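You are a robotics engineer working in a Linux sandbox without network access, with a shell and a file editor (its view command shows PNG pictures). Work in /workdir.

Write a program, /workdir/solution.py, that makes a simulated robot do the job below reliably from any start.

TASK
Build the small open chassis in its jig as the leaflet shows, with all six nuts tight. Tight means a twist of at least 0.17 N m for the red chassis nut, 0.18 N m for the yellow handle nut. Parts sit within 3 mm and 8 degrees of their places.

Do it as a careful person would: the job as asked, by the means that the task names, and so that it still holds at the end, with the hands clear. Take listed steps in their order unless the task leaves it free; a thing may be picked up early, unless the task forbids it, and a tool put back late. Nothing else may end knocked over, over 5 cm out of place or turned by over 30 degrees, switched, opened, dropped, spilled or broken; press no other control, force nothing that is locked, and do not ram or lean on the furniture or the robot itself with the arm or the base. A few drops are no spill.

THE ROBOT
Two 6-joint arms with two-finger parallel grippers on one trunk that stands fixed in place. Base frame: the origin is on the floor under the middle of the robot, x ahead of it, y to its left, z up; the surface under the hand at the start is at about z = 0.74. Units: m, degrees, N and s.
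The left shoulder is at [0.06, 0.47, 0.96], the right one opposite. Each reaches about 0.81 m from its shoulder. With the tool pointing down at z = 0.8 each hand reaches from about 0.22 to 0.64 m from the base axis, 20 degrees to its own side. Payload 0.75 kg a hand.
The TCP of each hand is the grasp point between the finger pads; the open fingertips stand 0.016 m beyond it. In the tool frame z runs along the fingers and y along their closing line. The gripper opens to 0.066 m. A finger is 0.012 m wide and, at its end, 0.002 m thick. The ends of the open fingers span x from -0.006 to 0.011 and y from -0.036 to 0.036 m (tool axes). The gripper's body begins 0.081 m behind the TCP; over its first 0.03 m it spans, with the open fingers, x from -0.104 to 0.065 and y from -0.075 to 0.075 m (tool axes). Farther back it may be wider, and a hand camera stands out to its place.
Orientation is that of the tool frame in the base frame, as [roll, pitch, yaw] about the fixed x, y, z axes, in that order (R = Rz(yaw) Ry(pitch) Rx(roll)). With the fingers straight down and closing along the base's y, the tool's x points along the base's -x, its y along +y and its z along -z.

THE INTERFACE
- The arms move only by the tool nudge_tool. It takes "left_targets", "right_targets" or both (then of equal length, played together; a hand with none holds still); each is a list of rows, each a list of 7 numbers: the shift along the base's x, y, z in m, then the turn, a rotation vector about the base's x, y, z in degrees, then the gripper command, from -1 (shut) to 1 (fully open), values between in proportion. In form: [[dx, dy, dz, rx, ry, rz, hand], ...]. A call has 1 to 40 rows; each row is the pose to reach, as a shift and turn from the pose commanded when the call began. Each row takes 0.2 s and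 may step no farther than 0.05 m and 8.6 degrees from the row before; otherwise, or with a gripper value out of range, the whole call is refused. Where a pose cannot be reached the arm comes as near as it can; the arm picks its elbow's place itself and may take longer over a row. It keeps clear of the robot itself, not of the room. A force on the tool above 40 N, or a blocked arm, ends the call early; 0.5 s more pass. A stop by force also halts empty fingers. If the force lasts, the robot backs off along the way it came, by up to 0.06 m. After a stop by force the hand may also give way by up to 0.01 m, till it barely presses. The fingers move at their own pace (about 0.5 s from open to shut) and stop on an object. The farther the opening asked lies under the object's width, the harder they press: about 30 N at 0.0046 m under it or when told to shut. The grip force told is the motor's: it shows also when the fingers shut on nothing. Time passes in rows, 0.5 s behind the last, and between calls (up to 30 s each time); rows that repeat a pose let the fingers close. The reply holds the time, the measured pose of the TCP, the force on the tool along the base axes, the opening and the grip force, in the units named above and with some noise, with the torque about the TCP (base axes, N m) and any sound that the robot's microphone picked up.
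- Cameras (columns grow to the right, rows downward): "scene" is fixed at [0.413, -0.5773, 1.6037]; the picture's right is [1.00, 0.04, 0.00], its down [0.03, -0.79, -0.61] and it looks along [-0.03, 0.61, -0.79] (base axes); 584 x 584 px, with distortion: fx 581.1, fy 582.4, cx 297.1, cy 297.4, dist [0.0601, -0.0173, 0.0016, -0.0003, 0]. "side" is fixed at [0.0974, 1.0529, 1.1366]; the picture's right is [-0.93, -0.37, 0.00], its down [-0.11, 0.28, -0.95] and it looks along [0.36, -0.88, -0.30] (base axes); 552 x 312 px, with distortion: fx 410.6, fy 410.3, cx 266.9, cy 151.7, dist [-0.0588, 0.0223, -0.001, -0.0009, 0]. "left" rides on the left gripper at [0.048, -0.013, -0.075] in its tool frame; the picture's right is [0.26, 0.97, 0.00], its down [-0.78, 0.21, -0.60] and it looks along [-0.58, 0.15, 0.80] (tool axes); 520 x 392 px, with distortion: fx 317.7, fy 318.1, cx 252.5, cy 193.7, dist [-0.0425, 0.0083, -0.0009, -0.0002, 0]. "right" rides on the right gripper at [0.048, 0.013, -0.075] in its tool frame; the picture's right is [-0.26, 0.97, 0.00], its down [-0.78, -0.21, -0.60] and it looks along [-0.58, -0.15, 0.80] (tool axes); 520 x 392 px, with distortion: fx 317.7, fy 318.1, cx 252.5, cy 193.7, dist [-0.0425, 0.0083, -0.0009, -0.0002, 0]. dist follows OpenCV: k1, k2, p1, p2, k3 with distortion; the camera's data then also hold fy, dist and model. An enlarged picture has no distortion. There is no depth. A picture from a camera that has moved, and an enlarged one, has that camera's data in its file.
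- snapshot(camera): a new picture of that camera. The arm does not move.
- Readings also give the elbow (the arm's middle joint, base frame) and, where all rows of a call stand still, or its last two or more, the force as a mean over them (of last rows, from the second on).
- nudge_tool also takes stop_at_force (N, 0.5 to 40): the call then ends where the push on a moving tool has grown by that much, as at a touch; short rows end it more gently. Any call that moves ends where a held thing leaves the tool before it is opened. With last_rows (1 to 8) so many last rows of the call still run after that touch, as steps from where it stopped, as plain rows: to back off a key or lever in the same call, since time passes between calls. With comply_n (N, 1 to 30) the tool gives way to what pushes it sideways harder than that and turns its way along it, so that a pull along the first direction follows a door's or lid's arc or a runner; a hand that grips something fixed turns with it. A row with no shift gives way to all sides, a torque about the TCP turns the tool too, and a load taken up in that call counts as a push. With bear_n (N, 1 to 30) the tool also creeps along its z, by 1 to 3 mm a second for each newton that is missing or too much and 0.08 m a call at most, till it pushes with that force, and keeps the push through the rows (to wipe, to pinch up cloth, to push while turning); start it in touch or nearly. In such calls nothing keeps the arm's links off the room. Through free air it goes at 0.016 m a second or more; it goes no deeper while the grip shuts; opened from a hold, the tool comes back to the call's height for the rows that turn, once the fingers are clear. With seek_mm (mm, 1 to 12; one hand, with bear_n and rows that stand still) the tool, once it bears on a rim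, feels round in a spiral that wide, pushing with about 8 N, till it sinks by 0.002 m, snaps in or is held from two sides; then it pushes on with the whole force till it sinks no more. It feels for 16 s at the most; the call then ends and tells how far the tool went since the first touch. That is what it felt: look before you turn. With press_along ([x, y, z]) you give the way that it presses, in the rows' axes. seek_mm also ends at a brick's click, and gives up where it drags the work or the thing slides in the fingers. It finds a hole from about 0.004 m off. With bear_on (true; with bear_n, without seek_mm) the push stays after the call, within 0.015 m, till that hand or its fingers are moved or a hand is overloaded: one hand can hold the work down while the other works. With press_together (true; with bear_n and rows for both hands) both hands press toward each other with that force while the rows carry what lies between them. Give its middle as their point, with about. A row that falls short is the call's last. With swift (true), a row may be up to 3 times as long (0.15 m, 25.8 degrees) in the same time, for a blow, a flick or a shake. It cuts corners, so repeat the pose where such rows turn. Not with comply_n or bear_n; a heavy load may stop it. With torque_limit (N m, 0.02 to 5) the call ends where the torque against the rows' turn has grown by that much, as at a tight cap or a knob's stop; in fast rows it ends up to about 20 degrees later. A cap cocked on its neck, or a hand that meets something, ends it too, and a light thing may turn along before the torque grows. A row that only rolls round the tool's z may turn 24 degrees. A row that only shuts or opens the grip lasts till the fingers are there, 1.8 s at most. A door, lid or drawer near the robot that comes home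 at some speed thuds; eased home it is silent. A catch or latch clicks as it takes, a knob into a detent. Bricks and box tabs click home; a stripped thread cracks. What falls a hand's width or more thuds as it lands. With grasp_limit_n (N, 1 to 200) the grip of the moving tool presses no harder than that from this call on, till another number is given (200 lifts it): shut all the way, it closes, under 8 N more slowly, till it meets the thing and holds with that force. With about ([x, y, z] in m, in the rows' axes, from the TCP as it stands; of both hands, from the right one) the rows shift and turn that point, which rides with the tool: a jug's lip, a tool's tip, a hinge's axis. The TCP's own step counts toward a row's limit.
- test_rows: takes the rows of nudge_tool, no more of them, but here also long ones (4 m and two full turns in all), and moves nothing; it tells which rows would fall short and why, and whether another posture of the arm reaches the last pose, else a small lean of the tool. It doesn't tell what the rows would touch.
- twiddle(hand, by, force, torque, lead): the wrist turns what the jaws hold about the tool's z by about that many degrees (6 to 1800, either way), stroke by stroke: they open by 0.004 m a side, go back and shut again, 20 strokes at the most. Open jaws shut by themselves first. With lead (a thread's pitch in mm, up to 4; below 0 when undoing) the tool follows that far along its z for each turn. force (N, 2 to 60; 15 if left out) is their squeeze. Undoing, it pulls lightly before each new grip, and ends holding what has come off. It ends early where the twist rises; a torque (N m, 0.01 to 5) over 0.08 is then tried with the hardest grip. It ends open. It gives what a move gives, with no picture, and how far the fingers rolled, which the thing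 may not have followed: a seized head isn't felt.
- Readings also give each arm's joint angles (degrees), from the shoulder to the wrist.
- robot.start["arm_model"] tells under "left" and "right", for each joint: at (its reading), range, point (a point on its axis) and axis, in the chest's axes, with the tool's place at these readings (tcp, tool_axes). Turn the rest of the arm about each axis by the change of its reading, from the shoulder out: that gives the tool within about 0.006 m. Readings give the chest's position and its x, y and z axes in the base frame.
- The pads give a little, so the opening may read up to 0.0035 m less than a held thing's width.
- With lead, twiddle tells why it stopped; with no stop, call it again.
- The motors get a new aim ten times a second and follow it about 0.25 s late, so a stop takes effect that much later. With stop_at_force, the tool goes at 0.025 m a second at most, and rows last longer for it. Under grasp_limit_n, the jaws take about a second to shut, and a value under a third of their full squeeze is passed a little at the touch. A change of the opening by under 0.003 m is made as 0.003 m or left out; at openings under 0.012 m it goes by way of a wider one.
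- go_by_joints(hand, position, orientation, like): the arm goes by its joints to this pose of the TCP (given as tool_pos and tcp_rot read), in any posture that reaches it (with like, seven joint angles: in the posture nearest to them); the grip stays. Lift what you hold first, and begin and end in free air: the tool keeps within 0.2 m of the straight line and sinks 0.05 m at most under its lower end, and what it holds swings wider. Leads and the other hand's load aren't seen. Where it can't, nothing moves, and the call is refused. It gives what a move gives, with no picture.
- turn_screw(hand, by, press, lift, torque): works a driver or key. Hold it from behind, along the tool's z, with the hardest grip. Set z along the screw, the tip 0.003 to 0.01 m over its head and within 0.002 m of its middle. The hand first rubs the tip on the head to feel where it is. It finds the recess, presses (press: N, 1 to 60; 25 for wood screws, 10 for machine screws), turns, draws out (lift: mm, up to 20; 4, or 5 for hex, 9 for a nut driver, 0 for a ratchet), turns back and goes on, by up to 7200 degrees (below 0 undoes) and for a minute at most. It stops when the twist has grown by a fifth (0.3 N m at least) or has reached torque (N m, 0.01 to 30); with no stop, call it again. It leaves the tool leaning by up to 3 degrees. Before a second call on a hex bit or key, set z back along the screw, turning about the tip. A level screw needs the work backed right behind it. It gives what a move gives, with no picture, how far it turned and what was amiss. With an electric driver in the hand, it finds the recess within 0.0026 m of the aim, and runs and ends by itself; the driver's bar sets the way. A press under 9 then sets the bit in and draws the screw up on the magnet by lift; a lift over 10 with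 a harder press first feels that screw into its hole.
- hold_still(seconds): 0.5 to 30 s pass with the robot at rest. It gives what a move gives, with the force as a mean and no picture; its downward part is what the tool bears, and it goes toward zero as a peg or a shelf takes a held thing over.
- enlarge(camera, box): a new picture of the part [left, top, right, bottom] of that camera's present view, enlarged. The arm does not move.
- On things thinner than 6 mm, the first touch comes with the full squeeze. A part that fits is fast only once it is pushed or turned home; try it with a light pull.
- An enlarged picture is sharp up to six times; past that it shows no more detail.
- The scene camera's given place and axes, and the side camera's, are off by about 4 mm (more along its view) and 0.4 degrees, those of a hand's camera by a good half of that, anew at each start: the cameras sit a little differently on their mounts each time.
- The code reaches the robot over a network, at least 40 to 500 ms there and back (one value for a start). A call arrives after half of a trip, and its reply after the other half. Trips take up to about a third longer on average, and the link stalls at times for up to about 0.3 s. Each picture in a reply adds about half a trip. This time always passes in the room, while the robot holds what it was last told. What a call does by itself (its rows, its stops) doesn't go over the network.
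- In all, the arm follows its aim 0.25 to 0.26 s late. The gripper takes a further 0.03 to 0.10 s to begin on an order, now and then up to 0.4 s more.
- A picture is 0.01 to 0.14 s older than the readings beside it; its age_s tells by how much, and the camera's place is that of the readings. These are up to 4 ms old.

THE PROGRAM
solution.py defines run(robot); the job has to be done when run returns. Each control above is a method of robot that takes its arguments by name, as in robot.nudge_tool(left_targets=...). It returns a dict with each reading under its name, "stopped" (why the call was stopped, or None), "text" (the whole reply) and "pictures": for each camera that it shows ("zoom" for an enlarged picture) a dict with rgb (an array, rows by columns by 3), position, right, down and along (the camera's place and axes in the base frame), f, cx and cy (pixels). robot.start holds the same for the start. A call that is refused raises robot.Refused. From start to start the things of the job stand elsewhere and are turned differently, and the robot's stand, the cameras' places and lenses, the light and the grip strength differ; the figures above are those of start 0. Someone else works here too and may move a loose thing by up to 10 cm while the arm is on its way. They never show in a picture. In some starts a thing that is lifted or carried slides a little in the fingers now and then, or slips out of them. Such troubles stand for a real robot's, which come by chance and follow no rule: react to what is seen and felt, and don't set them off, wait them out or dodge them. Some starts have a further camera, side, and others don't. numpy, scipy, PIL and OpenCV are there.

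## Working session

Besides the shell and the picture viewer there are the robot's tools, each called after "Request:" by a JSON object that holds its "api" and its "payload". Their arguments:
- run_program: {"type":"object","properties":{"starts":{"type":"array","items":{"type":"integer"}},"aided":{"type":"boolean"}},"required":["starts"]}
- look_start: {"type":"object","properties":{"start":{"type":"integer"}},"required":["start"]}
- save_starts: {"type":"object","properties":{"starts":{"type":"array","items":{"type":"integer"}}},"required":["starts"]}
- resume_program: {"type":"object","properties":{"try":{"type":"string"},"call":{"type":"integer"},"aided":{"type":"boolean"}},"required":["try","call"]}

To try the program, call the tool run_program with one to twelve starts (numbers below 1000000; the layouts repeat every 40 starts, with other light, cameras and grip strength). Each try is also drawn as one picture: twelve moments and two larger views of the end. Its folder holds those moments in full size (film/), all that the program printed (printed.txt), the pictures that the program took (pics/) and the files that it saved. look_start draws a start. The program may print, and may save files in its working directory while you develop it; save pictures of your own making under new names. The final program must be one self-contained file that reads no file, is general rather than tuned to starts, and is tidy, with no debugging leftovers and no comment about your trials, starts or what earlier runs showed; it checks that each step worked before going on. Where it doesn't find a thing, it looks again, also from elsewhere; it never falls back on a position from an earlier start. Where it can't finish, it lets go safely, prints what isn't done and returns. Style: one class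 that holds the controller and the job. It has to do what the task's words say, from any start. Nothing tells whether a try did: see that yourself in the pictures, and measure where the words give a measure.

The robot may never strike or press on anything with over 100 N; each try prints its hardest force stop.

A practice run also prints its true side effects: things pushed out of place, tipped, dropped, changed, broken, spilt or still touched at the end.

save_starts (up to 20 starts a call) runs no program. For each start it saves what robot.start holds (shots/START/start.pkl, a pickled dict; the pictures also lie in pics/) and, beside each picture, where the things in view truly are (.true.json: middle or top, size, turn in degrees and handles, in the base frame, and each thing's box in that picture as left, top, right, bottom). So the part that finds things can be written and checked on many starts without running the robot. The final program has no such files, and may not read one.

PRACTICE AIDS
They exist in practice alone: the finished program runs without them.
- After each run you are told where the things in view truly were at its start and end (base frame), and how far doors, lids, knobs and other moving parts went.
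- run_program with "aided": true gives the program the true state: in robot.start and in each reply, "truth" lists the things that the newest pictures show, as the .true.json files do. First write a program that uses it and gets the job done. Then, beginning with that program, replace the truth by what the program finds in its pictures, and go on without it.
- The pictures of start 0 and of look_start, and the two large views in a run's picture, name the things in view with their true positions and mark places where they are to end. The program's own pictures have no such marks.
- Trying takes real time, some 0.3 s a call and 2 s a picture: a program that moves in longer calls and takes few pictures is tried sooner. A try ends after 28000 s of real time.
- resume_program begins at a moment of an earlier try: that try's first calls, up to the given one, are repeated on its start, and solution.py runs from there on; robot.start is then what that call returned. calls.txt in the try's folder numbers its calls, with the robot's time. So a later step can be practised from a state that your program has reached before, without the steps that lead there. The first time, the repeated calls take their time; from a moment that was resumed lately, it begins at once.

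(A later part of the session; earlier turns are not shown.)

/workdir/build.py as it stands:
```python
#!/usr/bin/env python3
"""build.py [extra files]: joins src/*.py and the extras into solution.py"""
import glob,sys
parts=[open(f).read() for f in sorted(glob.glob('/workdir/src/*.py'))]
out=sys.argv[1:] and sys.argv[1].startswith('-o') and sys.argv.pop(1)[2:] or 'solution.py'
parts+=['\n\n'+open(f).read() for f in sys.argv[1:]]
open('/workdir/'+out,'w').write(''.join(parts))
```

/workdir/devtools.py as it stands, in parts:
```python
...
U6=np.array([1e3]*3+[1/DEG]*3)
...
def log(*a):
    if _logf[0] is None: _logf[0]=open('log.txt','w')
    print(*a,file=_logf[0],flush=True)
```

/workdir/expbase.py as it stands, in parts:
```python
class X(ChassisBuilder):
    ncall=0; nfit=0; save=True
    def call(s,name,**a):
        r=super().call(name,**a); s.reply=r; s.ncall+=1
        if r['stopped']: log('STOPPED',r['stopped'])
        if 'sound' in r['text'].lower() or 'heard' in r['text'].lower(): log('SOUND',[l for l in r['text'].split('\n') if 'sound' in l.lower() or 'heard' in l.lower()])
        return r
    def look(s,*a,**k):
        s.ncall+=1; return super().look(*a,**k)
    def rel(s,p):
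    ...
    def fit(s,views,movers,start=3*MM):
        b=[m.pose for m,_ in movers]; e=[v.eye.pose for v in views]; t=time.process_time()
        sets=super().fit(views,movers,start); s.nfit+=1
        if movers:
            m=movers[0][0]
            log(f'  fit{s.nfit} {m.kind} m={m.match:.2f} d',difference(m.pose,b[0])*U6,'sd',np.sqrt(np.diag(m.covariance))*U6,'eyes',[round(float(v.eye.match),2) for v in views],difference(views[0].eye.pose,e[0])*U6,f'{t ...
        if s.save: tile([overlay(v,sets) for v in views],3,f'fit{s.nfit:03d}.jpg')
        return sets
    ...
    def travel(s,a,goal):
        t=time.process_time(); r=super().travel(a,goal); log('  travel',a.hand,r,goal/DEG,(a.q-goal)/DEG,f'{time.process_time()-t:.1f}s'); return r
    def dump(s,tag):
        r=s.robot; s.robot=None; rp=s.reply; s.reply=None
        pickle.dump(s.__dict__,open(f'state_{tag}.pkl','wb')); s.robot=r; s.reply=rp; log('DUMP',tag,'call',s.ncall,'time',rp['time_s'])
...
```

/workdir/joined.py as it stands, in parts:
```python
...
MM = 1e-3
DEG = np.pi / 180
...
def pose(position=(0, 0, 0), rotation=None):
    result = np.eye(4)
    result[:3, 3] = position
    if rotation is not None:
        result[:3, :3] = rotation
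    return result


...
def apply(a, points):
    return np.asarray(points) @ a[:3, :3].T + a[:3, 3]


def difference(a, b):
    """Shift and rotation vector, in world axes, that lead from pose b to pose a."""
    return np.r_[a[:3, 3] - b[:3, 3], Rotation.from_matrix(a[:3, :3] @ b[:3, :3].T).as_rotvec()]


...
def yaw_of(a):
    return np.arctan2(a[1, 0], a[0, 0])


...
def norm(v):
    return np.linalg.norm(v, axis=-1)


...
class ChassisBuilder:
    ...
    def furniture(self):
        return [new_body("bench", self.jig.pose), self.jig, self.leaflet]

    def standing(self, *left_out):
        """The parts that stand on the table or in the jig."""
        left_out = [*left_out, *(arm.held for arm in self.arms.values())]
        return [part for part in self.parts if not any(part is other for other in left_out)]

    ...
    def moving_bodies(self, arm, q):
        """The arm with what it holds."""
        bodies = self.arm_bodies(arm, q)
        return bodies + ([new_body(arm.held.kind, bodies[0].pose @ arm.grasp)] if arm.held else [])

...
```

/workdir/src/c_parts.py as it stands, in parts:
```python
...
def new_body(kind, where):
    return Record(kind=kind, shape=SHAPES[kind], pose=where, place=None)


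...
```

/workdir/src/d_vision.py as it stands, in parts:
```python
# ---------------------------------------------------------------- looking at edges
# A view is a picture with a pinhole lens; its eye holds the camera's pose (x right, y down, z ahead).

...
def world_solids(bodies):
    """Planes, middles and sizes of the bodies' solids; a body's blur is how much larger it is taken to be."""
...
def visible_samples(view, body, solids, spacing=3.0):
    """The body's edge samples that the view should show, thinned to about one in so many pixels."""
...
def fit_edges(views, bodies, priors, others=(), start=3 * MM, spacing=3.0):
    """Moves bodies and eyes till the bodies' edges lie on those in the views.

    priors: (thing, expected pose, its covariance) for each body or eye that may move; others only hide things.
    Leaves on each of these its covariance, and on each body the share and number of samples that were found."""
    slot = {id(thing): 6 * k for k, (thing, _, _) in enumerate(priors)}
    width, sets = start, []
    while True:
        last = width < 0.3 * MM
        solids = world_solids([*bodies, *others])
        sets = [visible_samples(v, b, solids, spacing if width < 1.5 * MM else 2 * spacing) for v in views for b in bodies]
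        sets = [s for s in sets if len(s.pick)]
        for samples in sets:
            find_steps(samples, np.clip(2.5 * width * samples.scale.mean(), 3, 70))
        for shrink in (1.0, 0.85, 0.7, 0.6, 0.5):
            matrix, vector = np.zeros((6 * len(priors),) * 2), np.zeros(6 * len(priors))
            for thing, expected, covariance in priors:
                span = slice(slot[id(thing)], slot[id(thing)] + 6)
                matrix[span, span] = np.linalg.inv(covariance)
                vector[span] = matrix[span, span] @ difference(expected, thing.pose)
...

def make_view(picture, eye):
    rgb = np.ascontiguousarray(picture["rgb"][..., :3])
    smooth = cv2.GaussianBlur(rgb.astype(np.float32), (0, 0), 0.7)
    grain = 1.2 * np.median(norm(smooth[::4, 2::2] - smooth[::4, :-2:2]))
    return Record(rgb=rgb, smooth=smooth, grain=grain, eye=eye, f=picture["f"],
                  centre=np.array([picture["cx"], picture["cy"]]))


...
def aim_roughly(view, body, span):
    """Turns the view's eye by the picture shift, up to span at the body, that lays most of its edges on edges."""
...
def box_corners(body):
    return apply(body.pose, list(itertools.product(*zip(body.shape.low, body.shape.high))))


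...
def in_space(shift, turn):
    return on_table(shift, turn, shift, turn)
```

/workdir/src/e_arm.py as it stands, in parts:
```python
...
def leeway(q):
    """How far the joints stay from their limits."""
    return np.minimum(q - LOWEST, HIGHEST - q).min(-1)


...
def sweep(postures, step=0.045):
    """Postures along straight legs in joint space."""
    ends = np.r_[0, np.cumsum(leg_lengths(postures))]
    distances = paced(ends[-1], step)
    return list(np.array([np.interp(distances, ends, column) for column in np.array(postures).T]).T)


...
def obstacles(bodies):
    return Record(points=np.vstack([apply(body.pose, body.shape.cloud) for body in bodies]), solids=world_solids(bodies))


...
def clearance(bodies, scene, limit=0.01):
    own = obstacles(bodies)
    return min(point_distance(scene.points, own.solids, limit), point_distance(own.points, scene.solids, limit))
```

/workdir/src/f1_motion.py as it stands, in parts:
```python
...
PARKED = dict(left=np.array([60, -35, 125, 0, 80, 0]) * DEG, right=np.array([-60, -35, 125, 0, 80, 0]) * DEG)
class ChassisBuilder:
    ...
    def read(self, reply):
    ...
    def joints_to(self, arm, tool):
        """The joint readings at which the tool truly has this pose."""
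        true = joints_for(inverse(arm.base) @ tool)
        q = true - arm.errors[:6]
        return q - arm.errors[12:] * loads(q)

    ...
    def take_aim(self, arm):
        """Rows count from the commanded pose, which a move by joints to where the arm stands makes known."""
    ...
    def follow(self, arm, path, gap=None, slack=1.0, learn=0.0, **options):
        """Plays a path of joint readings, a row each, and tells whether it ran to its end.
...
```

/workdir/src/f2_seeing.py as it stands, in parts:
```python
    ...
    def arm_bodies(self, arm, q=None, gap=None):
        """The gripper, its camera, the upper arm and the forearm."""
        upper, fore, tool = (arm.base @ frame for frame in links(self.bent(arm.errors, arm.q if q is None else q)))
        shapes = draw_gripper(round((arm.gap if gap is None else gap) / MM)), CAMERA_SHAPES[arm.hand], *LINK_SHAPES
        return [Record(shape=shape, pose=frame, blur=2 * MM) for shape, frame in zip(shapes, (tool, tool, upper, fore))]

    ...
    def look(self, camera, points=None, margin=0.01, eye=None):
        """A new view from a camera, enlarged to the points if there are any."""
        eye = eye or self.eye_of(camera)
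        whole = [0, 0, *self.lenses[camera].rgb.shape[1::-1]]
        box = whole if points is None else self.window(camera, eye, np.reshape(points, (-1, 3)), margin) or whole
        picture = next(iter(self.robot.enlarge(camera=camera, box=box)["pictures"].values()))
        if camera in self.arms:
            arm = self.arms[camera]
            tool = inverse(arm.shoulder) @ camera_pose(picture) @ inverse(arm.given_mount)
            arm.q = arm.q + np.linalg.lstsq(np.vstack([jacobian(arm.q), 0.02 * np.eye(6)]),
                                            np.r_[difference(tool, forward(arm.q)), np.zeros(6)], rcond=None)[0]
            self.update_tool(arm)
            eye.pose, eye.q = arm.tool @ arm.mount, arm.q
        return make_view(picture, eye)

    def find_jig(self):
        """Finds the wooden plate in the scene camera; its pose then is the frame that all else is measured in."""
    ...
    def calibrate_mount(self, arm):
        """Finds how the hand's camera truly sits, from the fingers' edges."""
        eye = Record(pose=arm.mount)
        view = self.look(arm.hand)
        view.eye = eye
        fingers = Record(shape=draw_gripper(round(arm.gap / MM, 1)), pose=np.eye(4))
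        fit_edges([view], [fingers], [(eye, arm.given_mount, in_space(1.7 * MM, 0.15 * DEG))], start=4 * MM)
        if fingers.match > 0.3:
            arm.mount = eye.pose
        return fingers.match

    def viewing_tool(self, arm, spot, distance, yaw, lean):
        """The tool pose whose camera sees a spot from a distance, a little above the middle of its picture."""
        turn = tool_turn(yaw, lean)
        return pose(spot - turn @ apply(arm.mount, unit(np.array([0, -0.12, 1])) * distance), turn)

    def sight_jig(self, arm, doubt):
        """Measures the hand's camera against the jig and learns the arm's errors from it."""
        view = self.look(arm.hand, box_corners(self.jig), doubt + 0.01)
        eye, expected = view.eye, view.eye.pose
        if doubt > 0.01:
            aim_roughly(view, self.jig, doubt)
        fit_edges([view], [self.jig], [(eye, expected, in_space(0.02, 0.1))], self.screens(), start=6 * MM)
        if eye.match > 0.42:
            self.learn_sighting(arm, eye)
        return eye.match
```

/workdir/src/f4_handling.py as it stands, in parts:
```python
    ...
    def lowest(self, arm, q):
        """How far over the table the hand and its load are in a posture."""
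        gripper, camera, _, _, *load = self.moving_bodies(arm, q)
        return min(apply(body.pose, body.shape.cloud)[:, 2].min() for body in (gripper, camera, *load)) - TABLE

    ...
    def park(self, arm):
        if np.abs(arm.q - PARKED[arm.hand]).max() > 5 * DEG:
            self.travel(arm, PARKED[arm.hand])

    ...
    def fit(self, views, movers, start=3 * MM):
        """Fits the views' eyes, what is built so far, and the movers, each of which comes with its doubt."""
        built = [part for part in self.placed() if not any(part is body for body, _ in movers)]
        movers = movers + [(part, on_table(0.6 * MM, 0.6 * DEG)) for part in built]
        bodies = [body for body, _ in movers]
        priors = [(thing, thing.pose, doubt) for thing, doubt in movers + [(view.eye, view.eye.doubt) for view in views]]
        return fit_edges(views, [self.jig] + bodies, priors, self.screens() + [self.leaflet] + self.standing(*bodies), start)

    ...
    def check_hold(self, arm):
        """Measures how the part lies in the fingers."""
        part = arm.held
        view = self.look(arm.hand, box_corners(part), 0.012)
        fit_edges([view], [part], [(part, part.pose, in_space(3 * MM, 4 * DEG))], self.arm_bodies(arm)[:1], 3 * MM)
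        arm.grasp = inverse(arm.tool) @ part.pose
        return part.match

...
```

```bash
cd /workdir && python3 - <<'EOF'
p='src/d_vision.py'; t=open(p).read()
t=t.replace("""    width, sets = start, []
    while True:
        last = width < 0.3 * MM
        solids = world_solids([*bodies, *others])
        sets = [visible_samples(v, b, solids, spacing if width < 1.5 * MM else 2 * spacing) for v in views for b in bodies]
""","""    width = start
    while True:
        last = width < 0.3 * MM
        screens = [world_solids([*bodies, *others, *view.screens]) for view in views]
        sets = [visible_samples(view, body, solids, spacing if width < 1.5 * MM else 2 * spacing)
                for view, solids in zip(views, screens) for body in bodies]
""")
t=t.replace("def make_view(picture, eye):","def make_view(picture, eye, screens):")
t=t.replace("""grain=grain, eye=eye, f=picture["f"],""","""grain=grain, eye=eye, screens=screens, f=picture["f"],""")
t=t.replace("# A view is a picture with a pinhole lens; its eye holds the camera's pose (x right, y down, z ahead).",
"# A view is a picture with a pinhole lens; its eye holds the camera's pose (x right, y down, z ahead),\n# and its screens are the parts of the robot as they stood when it was taken.")
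open(p,'w').write(t)
p='src/f2_seeing.py'; t=open(p).read()
t=t.replace("return make_view(picture, eye)","return make_view(picture, eye, self.screens())")
t=t.replace("view.eye = eye\n","view.eye, view.screens = eye, []\n")
t=t.replace("in_space(0.02, 0.1))], self.screens(), start=6 * MM)","in_space(0.02, 0.1))], start=6 * MM)")
t+='''    def viewpoints(self, arm, spot, distances):
        """Postures, high and clear of the furniture, from which the hand's camera sees a spot; steep views first."""
        heading, scene, postures = np.arctan2(*(spot - arm.base[:3, 3])[1::-1]), obstacles(self.furniture()), []
        for lean, yaw, distance in itertools.product(range(-20, 46, 10), (0, -20, 20, -40, 40, -60, 60), distances):
            q = self.joints_to(arm, self.viewing_tool(arm, spot, distance, heading + yaw * DEG, lean * DEG))
            if leeway(q) > 8 * DEG and self.lowest(arm, q) > 0.15 and clearance(self.moving_bodies(arm, q), scene, 0.06) > 0.05:
                postures.append(q)
        return np.array(postures)

    def calibrate_arm(self, arm):
        """Sights the jig from five postures that are as unlike as can be."""
        postures = self.viewpoints(arm, self.jig.pose[:3, 3], (0.25, 0.3, 0.36))
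        apart = -norm(postures - postures.mean(0))
        for count in range(9):
            q = postures[apart.argmax()]
            apart = np.minimum(apart, norm(postures - q)) if count else norm(postures - q)
            if self.travel(arm, q):
                self.sight_jig(arm, 0.04 if len(arm.sightings) < 2 else 8 * MM)
            if len(arm.sightings) == 5:
                break

    def calibrate_eyes(self):
        """Measures the fixed cameras against the jig."""
        for camera, eye in self.eyes.items():
            view = self.look(camera, box_corners(self.jig), 0.03)
            if camera != "scene":
                aim_roughly(view, self.jig, 0.02)
            self.fit([view], [], 4 * MM)
            eye.doubt = eye.covariance + in_space(0.3 * MM, 0.02 * DEG)

'''
open(p,'w').write(t)
p='src/f4_handling.py'; t=open(p).read()
t=t.replace("priors, self.screens() + [self.leaflet] + self.standing(*bodies), start)","priors, [self.leaflet] + self.standing(*bodies), start)")
t=t.replace("in_space(3 * MM, 4 * DEG))], self.arm_bodies(arm)[:1], 3 * MM)","in_space(3 * MM, 4 * DEG))], start=3 * MM)")
open(p,'w').write(t)
p='expbase.py'; t=open(p).read()
t=t.replace("""        if 'sound' in r['text'].lower() or 'heard' in r['text'].lower(): log('SOUND',[l for l in r['text'].split('\\n') if 'sound' in l.lower() or 'heard' in l.lower()])
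""","""        new=[l[:200] for l in r['text'].split('\\n') if not l.startswith(('left_','right_','time_s','chest','moved','held still')) and l[:14] not in s.told]
        if new: log('TEXT',new); s.told=s.told+[l[:14] for l in new]
""").replace("ncall=0;","ncall=0; told=[];")
open(p,'w').write(t)
EOF
cat > exp9.py <<'EOF'
def run(robot):
    s=X(robot); s.save=False; t0=time.time()
    for a in s.arms.values():
        s.take_aim(a); log('mount',s.calibrate_mount(a),difference(a.mount,a.given_mount)*U6)
    for a in s.arms.values(): s.follow(a,sweep([a.q,PARKED[a.hand]]),learn=0.3)
    s.find_jig(); log('jig',s.jig.pose[:3,3]*1e3,yaw_of(s.jig.pose)/DEG,s.jig.match)
    s.leaflet=new_body('leaflet',s.jig.pose@pose([.12,0,0]))
    s.calibrate_eyes(); log('eyes',[e.match for e in s.eyes.values()])
    V=[]
    def grab(cam,x,y,r):
        v=s.look(cam,apply(s.jig.pose,[[x+i*r,y+j*r,z] for i in (-1,1) for j in (-1,1) for z in (0,.06)]),0.0)
        V.append(dict(cam=cam,spot=(x,y,r),rgb=v.rgb,f=v.f,centre=v.centre,eye=v.eye.pose.copy(),screens=[(b.shape.planes,b.shape.middles,b.shape.reaches,b.pose) for b in v.screens]))
    for k in (-1,1):
        for x,y in ((-.07,.14),(-.09,.4),(.16,.38)): grab('scene',x,k*y,.16)
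    for a,k in zip(s.arms.values(),(1,-1)):
        s.calibrate_arm(a); log(a.hand,len(a.sightings),a.errors[:6]/DEG,a.errors[6:12]*U6,a.errors[12:]/DEG,time.time()-t0)
        for x,y in ((-.07,.14),(.16,.38),(-.09,.4)):
            P=s.viewpoints(a,apply(s.jig.pose,[x,k*y,0]),(.4,.35,.45)); log('views',len(P))
            for q in P[:3]:
                if s.travel(a,q): grab(a.hand,x,k*y,.16); break
        s.park(a)
    pickle.dump(V,open('views.pkl','wb')); s.dump('setup'); log('real',time.time()-t0)
EOF
python3 build.py devtools.py expbase.py exp9.py
```

```text
(no output)
```

Request:
{"api": "run_program", "payload": {"starts": [0,2,3,4,5,7,9,12,13,14,15,17]}}

```text
start 0: the program ran to its end; ended at 132 s after 53 calls; force stops 0; side effects: none; picture: runs/021_start0/film.png
truly, at the start (base frame, m): chassis foot middle [0.298, 0.329, 0.773], turned -86.0 degrees; chassis foot middle [0.303, 0.027, 0.773], turned 134.0 degrees; chassis foot middle [0.352, 0.258, 0.773], turned -58.0 degrees; chassis foot middle [0.533, -0.024, 0.773], turned -162.0 degrees; long black rail middle [0.429, 0.329, 0.755], turned 1.0 degrees; black cross rail middle [0.496, 0.438, 0.791], turned 13.0 degrees; silver upright middle [0.319, 0.455, 0.77], turned -45.0 degrees; blue board carrier middle [0.495, -0.078, 0.748], turned 0.0 degrees; long black rail middle [0.461, 0.377, 0.755], turned 2.0 degrees; black cross rail middle [0.55, 0.542, 0.791], turned -21.0 degrees; silver upright middle [0.625, 0.405, 0.77], turned 64.0 degrees; blue board carrier middle [0.561, -0.189, 0.748], turned -16.0 degrees; orange carrying handle middle [0.379, -0.033, 0.758], turned 5.0 degrees; red chassis nut middle [0.315, -0.109, 0.747], turned -87.0 degrees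; red chassis nut middle [0.641, -0.127, 0.747], turned 156.0 degrees; red chassis nut middle [0.386, -0.107, 0.747], turned 89.0 degrees
truly, at the end (base frame, m): chassis foot middle [0.298, 0.329, 0.773], turned -86.0 degrees; chassis foot middle [0.303, 0.027, 0.773], turned 134.0 degrees; chassis foot middle [0.352, 0.258, 0.773], turned -58.0 degrees; chassis foot middle [0.533, -0.024, 0.773], turned -162.0 degrees; long black rail middle [0.429, 0.329, 0.755], turned 1.0 degrees; black cross rail middle [0.496, 0.438, 0.791], turned 13.0 degrees; silver upright middle [0.319, 0.455, 0.77], turned -45.0 degrees; blue board carrier middle [0.495, -0.078, 0.748], turned 0.0 degrees; long black rail middle [0.461, 0.377, 0.755], turned 2.0 degrees; black cross rail middle [0.55, 0.542, 0.791], turned -21.0 degrees; silver upright middle [0.625, 0.405, 0.77], turned 64.0 degrees; blue board carrier middle [0.561, -0.189, 0.748], turned -16.0 degrees; orange carrying handle middle [0.379, -0.033, 0.758], turned 5.0 degrees; red chassis nut middle [0.315, -0.109, 0.747], turned -87.0 degrees; red chassis nut middle [0.641, -0.127, 0.747], turned 156.0 degrees; red chassis nut middle [0.386, -0.107, 0.747], turned 89.0 degrees

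start 2: the program ran to its end; ended at 129 s after 52 calls; force stops 0; side effects: none; picture: runs/021_start2/film.png
truly, at the start (base frame, m): chassis foot middle [0.298, 0.116, 0.773], turned 171.0 degrees; chassis foot middle [0.306, 0.06, 0.773], turned -136.0 degrees; chassis foot middle [0.326, -0.166, 0.773], turned -121.0 degrees; chassis foot middle [0.417, -0.292, 0.773], turned 110.0 degrees; long black rail middle [0.435, 0.182, 0.755], turned 1.0 degrees; black cross rail middle [0.496, 0.301, 0.791], turned -4.0 degrees; silver upright middle [0.697, 0.244, 0.77], turned -151.0 degrees; blue board carrier middle [0.503, -0.221, 0.748], turned -7.0 degrees; long black rail middle [0.501, 0.237, 0.755], turned -8.0 degrees; black cross rail middle [0.523, 0.372, 0.791], turned -15.0 degrees; silver upright middle [0.408, 0.139, 0.77], turned -28.0 degrees; blue board carrier middle [0.537, -0.299, 0.748], turned 0.0 degrees; orange carrying handle middle [0.471, -0.154, 0.758], turned 1.0 degrees; red chassis nut middle [0.354, -0.284, 0.747], turned 84.0 degrees; red chassis nut middle [0.402, -0.401, 0.747], turned -35.0 degrees; red chassis nut middle [0.53, -0.341, 0.747], turned -8.0 degrees
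truly, at the end (base frame, m): chassis foot middle [0.298, 0.116, 0.773], turned 171.0 degrees; chassis foot middle [0.306, 0.06, 0.773], turned -136.0 degrees; chassis foot middle [0.326, -0.166, 0.773], turned -121.0 degrees; chassis foot middle [0.417, -0.292, 0.773], turned 110.0 degrees; long black rail middle [0.435, 0.182, 0.755], turned 1.0 degrees; black cross rail middle [0.496, 0.301, 0.791], turned -4.0 degrees; silver upright middle [0.697, 0.244, 0.77], turned -151.0 degrees; blue board carrier middle [0.503, -0.221, 0.748], turned -7.0 degrees; long black rail middle [0.501, 0.237, 0.755], turned -8.0 degrees; black cross rail middle [0.523, 0.372, 0.791], turned -15.0 degrees; silver upright middle [0.408, 0.139, 0.77], turned -28.0 degrees; blue board carrier middle [0.537, -0.299, 0.748], turned 0.0 degrees; orange carrying handle middle [0.471, -0.154, 0.758], turned 1.0 degrees; red chassis nut middle [0.354, -0.284, 0.747], turned 84.0 degrees; red chassis nut middle [0.402, -0.401, 0.747], turned -35.0 degrees; red chassis nut middle [0.53, -0.341, 0.747], turned -8.0 degrees

start 3: the program ran to its end; ended at 123 s after 51 calls; force stops 0; side effects: none; picture: runs/021_start3/film.png
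truly, at the start (base frame, m): chassis foot middle [0.542, 0.23, 0.773], turned -30.0 degrees; chassis foot middle [0.294, 0.106, 0.773], turned -171.0 degrees; chassis foot middle [0.323, -0.266, 0.773], turned -175.0 degrees; chassis foot middle [0.332, 0.022, 0.773], turned -174.0 degrees; long black rail middle [0.378, 0.227, 0.755], turned -6.0 degrees; black cross rail middle [0.584, 0.341, 0.791], turned 2.0 degrees; silver upright middle [0.383, 0.453, 0.77], turned -106.0 degrees; blue board carrier middle [0.554, -0.301, 0.748], turned 6.0 degrees; long black rail middle [0.466, 0.289, 0.755], turned 7.0 degrees; black cross rail middle [0.524, 0.448, 0.791], turned -23.0 degrees; silver upright middle [0.349, 0.164, 0.77], turned 58.0 degrees; blue board carrier middle [0.563, -0.206, 0.748], turned 173.0 degrees; orange carrying handle middle [0.427, -0.111, 0.758], turned -23.0 degrees; red chassis nut middle [0.328, -0.22, 0.747], turned -48.0 degrees; red chassis nut middle [0.387, -0.251, 0.747], turned 48.0 degrees; red chassis nut middle [0.387, -0.321, 0.747], turned 19.0 degrees
truly, at the end (base frame, m): chassis foot middle [0.542, 0.23, 0.773], turned -30.0 degrees; chassis foot middle [0.294, 0.106, 0.773], turned -171.0 degrees; chassis foot middle [0.323, -0.266, 0.773], turned -175.0 degrees; chassis foot middle [0.332, 0.022, 0.773], turned -174.0 degrees; long black rail middle [0.378, 0.227, 0.755], turned -6.0 degrees; black cross rail middle [0.584, 0.341, 0.791], turned 2.0 degrees; silver upright middle [0.383, 0.453, 0.77], turned -106.0 degrees; blue board carrier middle [0.554, -0.301, 0.748], turned 6.0 degrees; long black rail middle [0.466, 0.289, 0.755], turned 7.0 degrees; black cross rail middle [0.524, 0.448, 0.791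], turned -23.0 degrees; silver upright middle [0.349, 0.164, 0.77], turned 58.0 degrees; blue board carrier middle [0.563, -0.206, 0.748], turned 173.0 degrees; orange carrying handle middle [0.427, -0.111, 0.758], turned -23.0 degrees; red chassis nut middle [0.328, -0.22, 0.747], turned -48.0 degrees; red chassis nut middle [0.387, -0.251, 0.747], turned 48.0 degrees; red chassis nut middle [0.387, -0.321, 0.747], turned 19.0 degrees

start 4: the program ran to its end; ended at 150 s after 53 calls; force stops 0; side effects: none; picture: runs/021_start4/film.png
truly, at the start (base frame, m): chassis foot middle [0.283, -0.075, 0.773], turned -156.0 degrees; chassis foot middle [0.246, 0.155, 0.773], turned 85.0 degrees; chassis foot middle [0.291, 0.074, 0.773], turned -92.0 degrees; chassis foot middle [0.316, -0.305, 0.773], turned 10.0 degrees; long black rail middle [0.393, 0.153, 0.755], turned 2.0 degrees; black cross rail middle [0.472, 0.259, 0.791], turned -4.0 degrees; silver upright middle [0.351, 0.428, 0.77], turned -157.0 degrees; blue board carrier middle [0.445, -0.236, 0.748], turned -1.0 degrees; long black rail middle [0.413, 0.206, 0.755], turned 0.0 degrees; black cross rail middle [0.476, 0.346, 0.791], turned 15.0 degrees; silver upright middle [0.342, 0.319, 0.77], turned 49.0 degrees; blue board carrier middle [0.424, -0.307, 0.748], turned -21.0 degrees; orange carrying handle middle [0.416, -0.186, 0.758], turned -3.0 degrees; red chassis nut middle [0.648, -0.336, 0.747], turned -38.0 degrees; red chassis nut middle [0.271, -0.382, 0.747], turned 14.0 degrees; red chassis nut middle [0.265, -0.222, 0.747], turned -153.0 degrees
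truly, at the end (base frame, m): chassis foot middle [0.283, -0.075, 0.773], turned -156.0 degrees; chassis foot middle [0.246, 0.155, 0.773], turned 85.0 degrees; chassis foot middle [0.291, 0.074, 0.773], turned -92.0 degrees; chassis foot middle [0.316, -0.305, 0.773], turned 10.0 degrees; long black rail middle [0.393, 0.153, 0.755], turned 2.0 degrees; black cross rail middle [0.472, 0.259, 0.791], turned -4.0 degrees; silver upright middle [0.351, 0.428, 0.77], turned -157.0 degrees; blue board carrier middle [0.445, -0.236, 0.748], turned -1.0 degrees; long black rail middle [0.413, 0.206, 0.755], turned 0.0 degrees; black cross rail middle [0.476, 0.346, 0.791], turned 15.0 degrees; silver upright middle [0.342, 0.319, 0.77], turned 49.0 degrees; blue board carrier middle [0.424, -0.307, 0.748], turned -21.0 degrees; orange carrying handle middle [0.416, -0.186, 0.758], turned -3.0 degrees; red chassis nut middle [0.648, -0.336, 0.747], turned -38.0 degrees; red chassis nut middle [0.271, -0.382, 0.747], turned 14.0 degrees; red chassis nut middle [0.265, -0.222, 0.747], turned -153.0 degrees

start 5: the program ran to its end; ended at 136 s after 55 calls; force stops 0; side effects: none; picture: runs/021_start5/film.png
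truly, at the start (base frame, m): chassis foot middle [0.339, 0.255, 0.773], turned -128.0 degrees; chassis foot middle [0.303, 0.367, 0.773], turned 149.0 degrees; chassis foot middle [0.388, -0.235, 0.773], turned -70.0 degrees; chassis foot middle [0.363, 0.152, 0.773], turned 52.0 degrees; long black rail middle [0.463, 0.323, 0.755], turned 0.0 degrees; black cross rail middle [0.45, 0.453, 0.791], turned -5.0 degrees; silver upright middle [0.293, 0.449, 0.77], turned -67.0 degrees; blue board carrier middle [0.482, -0.106, 0.748], turned -5.0 degrees; long black rail middle [0.505, 0.392, 0.755], turned 1.0 degrees; black cross rail middle [0.47, 0.501, 0.791], turned -1.0 degrees; silver upright middle [0.485, 0.582, 0.77], turned 55.0 degrees; blue board carrier middle [0.666, -0.202, 0.748], turned 86.0 degrees; orange carrying handle middle [0.402, -0.038, 0.758], turned -17.0 degrees; red chassis nut middle [0.368, -0.131, 0.747], turned -22.0 degrees; red chassis nut middle [0.31, -0.158, 0.747], turned -123.0 degrees; red chassis nut middle [0.502, -0.255, 0.747], turned -176.0 degrees
truly, at the end (base frame, m): chassis foot middle [0.339, 0.255, 0.773], turned -128.0 degrees; chassis foot middle [0.303, 0.367, 0.773], turned 149.0 degrees; chassis foot middle [0.388, -0.235, 0.773], turned -70.0 degrees; chassis foot middle [0.363, 0.152, 0.773], turned 52.0 degrees; long black rail middle [0.463, 0.323, 0.755], turned 0.0 degrees; black cross rail middle [0.45, 0.453, 0.791], turned -5.0 degrees; silver upright middle [0.293, 0.449, 0.77], turned -67.0 degrees; blue board carrier middle [0.482, -0.106, 0.748], turned -5.0 degrees; long black rail middle [0.505, 0.392, 0.755], turned 1.0 degrees; black cross rail middle [0.47, 0.501, 0.791], turned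 -1.0 degrees; silver upright middle [0.485, 0.582, 0.77], turned 55.0 degrees; blue board carrier middle [0.666, -0.202, 0.748], turned 86.0 degrees; orange carrying handle middle [0.402, -0.038, 0.758], turned -17.0 degrees; red chassis nut middle [0.368, -0.131, 0.747], turned -22.0 degrees; red chassis nut middle [0.31, -0.158, 0.747], turned -123.0 degrees; red chassis nut middle [0.502, -0.255, 0.747], turned -176.0 degrees

start 7: the program ran to its end; ended at 150 s after 51 calls; force stops 0; side effects: none; picture: runs/021_start7/film.png
truly, at the start (base frame, m): chassis foot middle [0.479, 0.255, 0.773], turned 34.0 degrees; chassis foot middle [0.311, 0.329, 0.773], turned -6.0 degrees; chassis foot middle [0.531, -0.331, 0.773], turned -115.0 degrees; chassis foot middle [0.316, -0.042, 0.773], turned 11.0 degrees; long black rail middle [0.374, 0.107, 0.755], turned 18.0 degrees; black cross rail middle [0.633, 0.24, 0.791], turned 7.0 degrees; silver upright middle [0.416, 0.303, 0.77], turned 53.0 degrees; blue board carrier middle [0.443, -0.27, 0.748], turned -8.0 degrees; long black rail middle [0.437, 0.176, 0.755], turned -1.0 degrees; black cross rail middle [0.62, 0.319, 0.791], turned -30.0 degrees; silver upright middle [0.345, 0.24, 0.77], turned 25.0 degrees; blue board carrier middle [0.504, -0.451, 0.748], turned -101.0 degrees; orange carrying handle middle [0.46, -0.222, 0.758], turned 0.0 degrees; red chassis nut middle [0.308, -0.122, 0.747], turned 15.0 degrees; red chassis nut middle [0.323, -0.304, 0.747], turned 49.0 degrees; red chassis nut middle [0.645, -0.343, 0.747], turned 92.0 degrees
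truly, at the end (base frame, m): chassis foot middle [0.479, 0.255, 0.773], turned 34.0 degrees; chassis foot middle [0.311, 0.329, 0.773], turned -6.0 degrees; chassis foot middle [0.531, -0.331, 0.773], turned -115.0 degrees; chassis foot middle [0.316, -0.042, 0.773], turned 11.0 degrees; long black rail middle [0.374, 0.107, 0.755], turned 18.0 degrees; black cross rail middle [0.633, 0.24, 0.791], turned 7.0 degrees; silver upright middle [0.416, 0.303, 0.77], turned 53.0 degrees; blue board carrier middle [0.443, -0.27, 0.748], turned -8.0 degrees; long black rail middle [0.437, 0.176, 0.755], turned -1.0 degrees; black cross rail middle [0.62, 0.319, 0.791], turned -30.0 degrees; silver upright middle [0.345, 0.24, 0.77], turned 25.0 degrees; blue board carrier middle [0.504, -0.451, 0.748], turned -101.0 degrees; orange carrying handle middle [0.46, -0.222, 0.758], turned 0.0 degrees; red chassis nut middle [0.308, -0.122, 0.747], turned 15.0 degrees; red chassis nut middle [0.323, -0.304, 0.747], turned 49.0 degrees; red chassis nut middle [0.645, -0.343, 0.747], turned 92.0 degrees

start 9: the program ran to its end; ended at 126 s after 50 calls; force stops 0; side effects: none; picture: runs/021_start9/film.png
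truly, at the start (base frame, m): chassis foot middle [0.468, -0.226, 0.773], turned -128.0 degrees; chassis foot middle [0.345, 0.106, 0.773], turned 36.0 degrees; chassis foot middle [0.439, -0.17, 0.773], turned -19.0 degrees; chassis foot middle [0.395, -0.268, 0.773], turned -12.0 degrees; long black rail middle [0.468, 0.219, 0.755], turned 12.0 degrees; black cross rail middle [0.553, 0.342, 0.791], turned -7.0 degrees; silver upright middle [0.303, 0.165, 0.77], turned -31.0 degrees; blue board carrier middle [0.633, -0.38, 0.748], turned 177.0 degrees; long black rail middle [0.44, 0.288, 0.755], turned 1.0 degrees; black cross rail middle [0.566, 0.415, 0.791], turned -23.0 degrees; silver upright middle [0.342, 0.448, 0.77], turned 30.0 degrees; blue board carrier middle [0.573, -0.231, 0.748], turned -129.0 degrees; orange carrying handle middle [0.443, -0.109, 0.758], turned 2.0 degrees; red chassis nut middle [0.359, -0.413, 0.747], turned 84.0 degrees; red chassis nut middle [0.501, -0.352, 0.747], turned 14.0 degrees; red chassis nut middle [0.35, -0.233, 0.747], turned 159.0 degrees
truly, at the end (base frame, m): chassis foot middle [0.468, -0.226, 0.773], turned -128.0 degrees; chassis foot middle [0.345, 0.106, 0.773], turned 36.0 degrees; chassis foot middle [0.439, -0.17, 0.773], turned -19.0 degrees; chassis foot middle [0.395, -0.268, 0.773], turned -12.0 degrees; long black rail middle [0.468, 0.219, 0.755], turned 12.0 degrees; black cross rail middle [0.553, 0.342, 0.791], turned -7.0 degrees; silver upright middle [0.303, 0.165, 0.77], turned -31.0 degrees; blue board carrier middle [0.633, -0.38, 0.748], turned 177.0 degrees; long black rail middle [0.44, 0.288, 0.755], turned 1.0 degrees; black cross rail middle [0.566, 0.415, 0.791],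 turned -23.0 degrees; silver upright middle [0.342, 0.448, 0.77], turned 30.0 degrees; blue board carrier middle [0.573, -0.231, 0.748], turned -129.0 degrees; orange carrying handle middle [0.443, -0.109, 0.758], turned 2.0 degrees; red chassis nut middle [0.359, -0.413, 0.747], turned 84.0 degrees; red chassis nut middle [0.501, -0.352, 0.747], turned 14.0 degrees; red chassis nut middle [0.35, -0.233, 0.747], turned 159.0 degrees

start 12: the program ran to its end; ended at 119 s after 52 calls; force stops 0; side effects: none; picture: runs/021_start12/film.png
truly, at the start (base frame, m): chassis foot middle [0.347, 0.054, 0.773], turned 24.0 degrees; chassis foot middle [0.494, -0.126, 0.773], turned 40.0 degrees; chassis foot middle [0.344, -0.201, 0.773], turned -118.0 degrees; chassis foot middle [0.346, -0.063, 0.773], turned 67.0 degrees; long black rail middle [0.512, 0.262, 0.755], turned -5.0 degrees; black cross rail middle [0.477, 0.395, 0.791], turned -10.0 degrees; silver upright middle [0.361, 0.525, 0.77], turned -91.0 degrees; blue board carrier middle [0.687, -0.205, 0.748], turned 81.0 degrees; long black rail middle [0.473, 0.326, 0.755], turned -8.0 degrees; black cross rail middle [0.517, 0.472, 0.791], turned -11.0 degrees; silver upright middle [0.641, 0.36, 0.77], turned 40.0 degrees; blue board carrier middle [0.509, -0.24, 0.748], turned -93.0 degrees; orange carrying handle middle [0.509, -0.076, 0.758], turned -3.0 degrees; red chassis nut middle [0.414, -0.241, 0.747], turned 92.0 degrees; red chassis nut middle [0.491, -0.391, 0.747], turned 153.0 degrees; red chassis nut middle [0.45, -0.183, 0.747], turned 137.0 degrees
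truly, at the end (base frame, m): chassis foot middle [0.347, 0.054, 0.773], turned 24.0 degrees; chassis foot middle [0.494, -0.126, 0.773], turned 40.0 degrees; chassis foot middle [0.344, -0.201, 0.773], turned -118.0 degrees; chassis foot middle [0.346, -0.063, 0.773], turned 67.0 degrees; long black rail middle [0.512, 0.262, 0.755], turned -5.0 degrees; black cross rail middle [0.477, 0.395, 0.791], turned -10.0 degrees; silver upright middle [0.361, 0.525, 0.77], turned -91.0 degrees; blue board carrier middle [0.687, -0.205, 0.748], turned 81.0 degrees; long black rail middle [0.473, 0.326, 0.755], turned -8.0 degrees; black cross rail middle [0.517, 0.472, 0.791], turned -11.0 degrees; silver upright middle [0.641, 0.36, 0.77], turned 40.0 degrees; blue board carrier middle [0.509, -0.24, 0.748], turned -93.0 degrees; orange carrying handle middle [0.509, -0.076, 0.758], turned -3.0 degrees; red chassis nut middle [0.414, -0.241, 0.747], turned 92.0 degrees; red chassis nut middle [0.491, -0.391, 0.747], turned 153.0 degrees; red chassis nut middle [0.45, -0.183, 0.747], turned 137.0 degrees

start 13: the program ran to its end; ended at 116 s after 52 calls; force stops 0; side effects: none; picture: runs/021_start13/film.png
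truly, at the start (base frame, m): chassis foot middle [0.34, 0.294, 0.773], turned 135.0 degrees; chassis foot middle [0.353, 0.358, 0.773], turned 144.0 degrees; chassis foot middle [0.365, 0.237, 0.773], turned -1.0 degrees; chassis foot middle [0.377, 0.113, 0.773], turned -42.0 degrees; long black rail middle [0.482, 0.162, 0.755], turned 4.0 degrees; black cross rail middle [0.463, 0.294, 0.791], turned 2.0 degrees; silver upright middle [0.661, 0.336, 0.77], turned 62.0 degrees; blue board carrier middle [0.5, -0.254, 0.748], turned 151.0 degrees; long black rail middle [0.509, 0.228, 0.755], turned 2.0 degrees; black cross rail middle [0.507, 0.356, 0.791], turned 6.0 degrees; silver upright middle [0.4, 0.38, 0.77], turned 49.0 degrees; blue board carrier middle [0.429, -0.441, 0.748], turned 18.0 degrees; orange carrying handle middle [0.488, -0.161, 0.758], turned -7.0 degrees; red chassis nut middle [0.591, -0.45, 0.747], turned -154.0 degrees; red chassis nut middle [0.463, -0.335, 0.747], turned 137.0 degrees; red chassis nut middle [0.403, -0.326, 0.747], turned -150.0 degrees
truly, at the end (base frame, m): chassis foot middle [0.34, 0.294, 0.773], turned 135.0 degrees; chassis foot middle [0.353, 0.358, 0.773], turned 144.0 degrees; chassis foot middle [0.365, 0.237, 0.773], turned -1.0 degrees; chassis foot middle [0.377, 0.113, 0.773], turned -42.0 degrees; long black rail middle [0.482, 0.162, 0.755], turned 4.0 degrees; black cross rail middle [0.463, 0.294, 0.791], turned 2.0 degrees; silver upright middle [0.661, 0.336, 0.77], turned 62.0 degrees; blue board carrier middle [0.5, -0.254, 0.748], turned 151.0 degrees; long black rail middle [0.509, 0.228, 0.755], turned 2.0 degrees; black cross rail middle [0.507, 0.356, 0.791], turned 6.0 degrees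; silver upright middle [0.4, 0.38, 0.77], turned 49.0 degrees; blue board carrier middle [0.429, -0.441, 0.748], turned 18.0 degrees; orange carrying handle middle [0.488, -0.161, 0.758], turned -7.0 degrees; red chassis nut middle [0.591, -0.45, 0.747], turned -154.0 degrees; red chassis nut middle [0.463, -0.335, 0.747], turned 137.0 degrees; red chassis nut middle [0.403, -0.326, 0.747], turned -150.0 degrees

start 14: the program ran to its end; ended at 151 s after 53 calls; force stops 0; side effects: none; picture: runs/021_start14/film.png
truly, at the start (base frame, m): chassis foot middle [0.287, -0.023, 0.773], turned 130.0 degrees; chassis foot middle [0.32, -0.084, 0.773], turned -96.0 degrees; chassis foot middle [0.302, 0.031, 0.773], turned -87.0 degrees; chassis foot middle [0.319, -0.164, 0.773], turned 107.0 degrees; long black rail middle [0.553, 0.502, 0.755], turned 168.0 degrees; black cross rail middle [0.527, 0.33, 0.791], turned 5.0 degrees; silver upright middle [0.278, 0.205, 0.77], turned -38.0 degrees; blue board carrier middle [0.643, -0.276, 0.748], turned -11.0 degrees; long black rail middle [0.4, 0.266, 0.755], turned 7.0 degrees; black cross rail middle [0.338, 0.421, 0.791], turned -33.0 degrees; silver upright middle [0.26, 0.064, 0.77], turned 21.0 degrees; blue board carrier middle [0.438, -0.352, 0.748], turned -168.0 degrees; orange carrying handle middle [0.41, -0.122, 0.758], turned 0.0 degrees; red chassis nut middle [0.425, -0.281, 0.747], turned 176.0 degrees; red chassis nut middle [0.245, -0.291, 0.747], turned -139.0 degrees; red chassis nut middle [0.515, -0.219, 0.747], turned -85.0 degrees
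truly, at the end (base frame, m): chassis foot middle [0.287, -0.023, 0.773], turned 130.0 degrees; chassis foot middle [0.32, -0.084, 0.773], turned -96.0 degrees; chassis foot middle [0.302, 0.031, 0.773], turned -87.0 degrees; chassis foot middle [0.319, -0.164, 0.773], turned 107.0 degrees; long black rail middle [0.553, 0.502, 0.755], turned 168.0 degrees; black cross rail middle [0.527, 0.33, 0.791], turned 5.0 degrees; silver upright middle [0.278, 0.205, 0.77], turned -38.0 degrees; blue board carrier middle [0.643, -0.276, 0.748], turned -11.0 degrees; long black rail middle [0.4, 0.266, 0.755], turned 7.0 degrees; black cross rail middle [0.338, 0.421, 0.791], turned -33.0 degrees; silver upright middle [0.26, 0.064, 0.77], turned 21.0 degrees; blue board carrier middle [0.438, -0.352, 0.748], turned -168.0 degrees; orange carrying handle middle [0.41, -0.122, 0.758], turned 0.0 degrees; red chassis nut middle [0.425, -0.281, 0.747], turned 176.0 degrees; red chassis nut middle [0.245, -0.291, 0.747], turned -139.0 degrees; red chassis nut middle [0.515, -0.219, 0.747], turned -85.0 degrees

start 15: the program ran to its end; ended at 120 s after 53 calls; force stops 0; side effects: none; picture: runs/021_start15/film.png
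truly, at the start (base frame, m): chassis foot middle [0.463, 0.292, 0.773], turned -126.0 degrees; chassis foot middle [0.345, 0.159, 0.773], turned -157.0 degrees; chassis foot middle [0.412, 0.272, 0.773], turned -64.0 degrees; chassis foot middle [0.623, -0.245, 0.773], turned 2.0 degrees; long black rail middle [0.527, 0.167, 0.755], turned 4.0 degrees; black cross rail middle [0.565, 0.299, 0.791], turned -3.0 degrees; silver upright middle [0.514, 0.405, 0.77], turned 39.0 degrees; blue board carrier middle [0.669, -0.405, 0.748], turned 45.0 degrees; long black rail middle [0.517, 0.218, 0.755], turned 5.0 degrees; black cross rail middle [0.564, 0.339, 0.791], turned -2.0 degrees; silver upright middle [0.341, -0.084, 0.77], turned -5.0 degrees; blue board carrier middle [0.449, -0.286, 0.748], turned -72.0 degrees; orange carrying handle middle [0.461, -0.149, 0.758], turned -17.0 degrees; red chassis nut middle [0.574, -0.408, 0.747], turned -118.0 degrees; red chassis nut middle [0.33, -0.324, 0.747], turned -85.0 degrees; red chassis nut middle [0.37, -0.394, 0.747], turned -142.0 degrees
truly, at the end (base frame, m): chassis foot middle [0.463, 0.292, 0.773], turned -126.0 degrees; chassis foot middle [0.345, 0.159, 0.773], turned -157.0 degrees; chassis foot middle [0.412, 0.272, 0.773], turned -64.0 degrees; chassis foot middle [0.623, -0.245, 0.773], turned 2.0 degrees; long black rail middle [0.527, 0.167, 0.755], turned 4.0 degrees; black cross rail middle [0.565, 0.299, 0.791], turned -3.0 degrees; silver upright middle [0.514, 0.405, 0.77], turned 39.0 degrees; blue board carrier middle [0.669, -0.405, 0.748], turned 45.0 degrees; long black rail middle [0.517, 0.218, 0.755], turned 5.0 degrees; black cross rail middle [0.564, 0.339, 0.791],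 turned -2.0 degrees; silver upright middle [0.341, -0.084, 0.77], turned -5.0 degrees; blue board carrier middle [0.449, -0.286, 0.748], turned -72.0 degrees; orange carrying handle middle [0.461, -0.149, 0.758], turned -17.0 degrees; red chassis nut middle [0.574, -0.408, 0.747], turned -118.0 degrees; red chassis nut middle [0.33, -0.324, 0.747], turned -85.0 degrees; red chassis nut middle [0.37, -0.394, 0.747], turned -142.0 degrees

start 17: the program ran to its end; ended at 129 s after 53 calls; force stops 0; side effects: none; picture: runs/021_start17/film.png
truly, at the start (base frame, m): chassis foot middle [0.404, 0.142, 0.773], turned -51.0 degrees; chassis foot middle [0.344, 0.141, 0.773], turned 159.0 degrees; chassis foot middle [0.402, 0.026, 0.773], turned 146.0 degrees; chassis foot middle [0.619, -0.05, 0.773], turned 177.0 degrees; long black rail middle [0.509, 0.337, 0.755], turned -2.0 degrees; black cross rail middle [0.651, 0.452, 0.791], turned -5.0 degrees; silver upright middle [0.436, 0.458, 0.77], turned 142.0 degrees; blue board carrier middle [0.524, -0.102, 0.748], turned 2.0 degrees; long black rail middle [0.552, 0.393, 0.755], turned -3.0 degrees; black cross rail middle [0.63, 0.538, 0.791], turned 4.0 degrees; silver upright middle [0.36, 0.237, 0.77], turned -48.0 degrees; blue board carrier middle [0.485, -0.301, 0.748], turned 135.0 degrees; orange carrying handle middle [0.443, -0.042, 0.758], turned -177.0 degrees; red chassis nut middle [0.379, -0.28, 0.747], turned 99.0 degrees; red chassis nut middle [0.455, -0.183, 0.747], turned -82.0 degrees; red chassis nut middle [0.644, -0.149, 0.747], turned -144.0 degrees
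truly, at the end (base frame, m): chassis foot middle [0.404, 0.142, 0.773], turned -51.0 degrees; chassis foot middle [0.344, 0.141, 0.773], turned 159.0 degrees; chassis foot middle [0.402, 0.026, 0.773], turned 146.0 degrees; chassis foot middle [0.619, -0.05, 0.773], turned 177.0 degrees; long black rail middle [0.509, 0.337, 0.755], turned -2.0 degrees; black cross rail middle [0.651, 0.452, 0.791], turned -5.0 degrees; silver upright middle [0.436, 0.458, 0.77], turned 142.0 degrees; blue board carrier middle [0.524, -0.102, 0.748], turned 2.0 degrees; long black rail middle [0.552, 0.393, 0.755], turned -3.0 degrees; black cross rail middle [0.63, 0.538, 0.791], turned 4.0 degrees; silver upright middle [0.36, 0.237, 0.77], turned -48.0 degrees; blue board carrier middle [0.485, -0.301, 0.748], turned 135.0 degrees; orange carrying handle middle [0.443, -0.042, 0.758], turned -177.0 degrees; red chassis nut middle [0.379, -0.28, 0.747], turned 99.0 degrees; red chassis nut middle [0.455, -0.183, 0.747], turned -82.0 degrees; red chassis nut middle [0.644, -0.149, 0.747], turned -144.0 degrees
```

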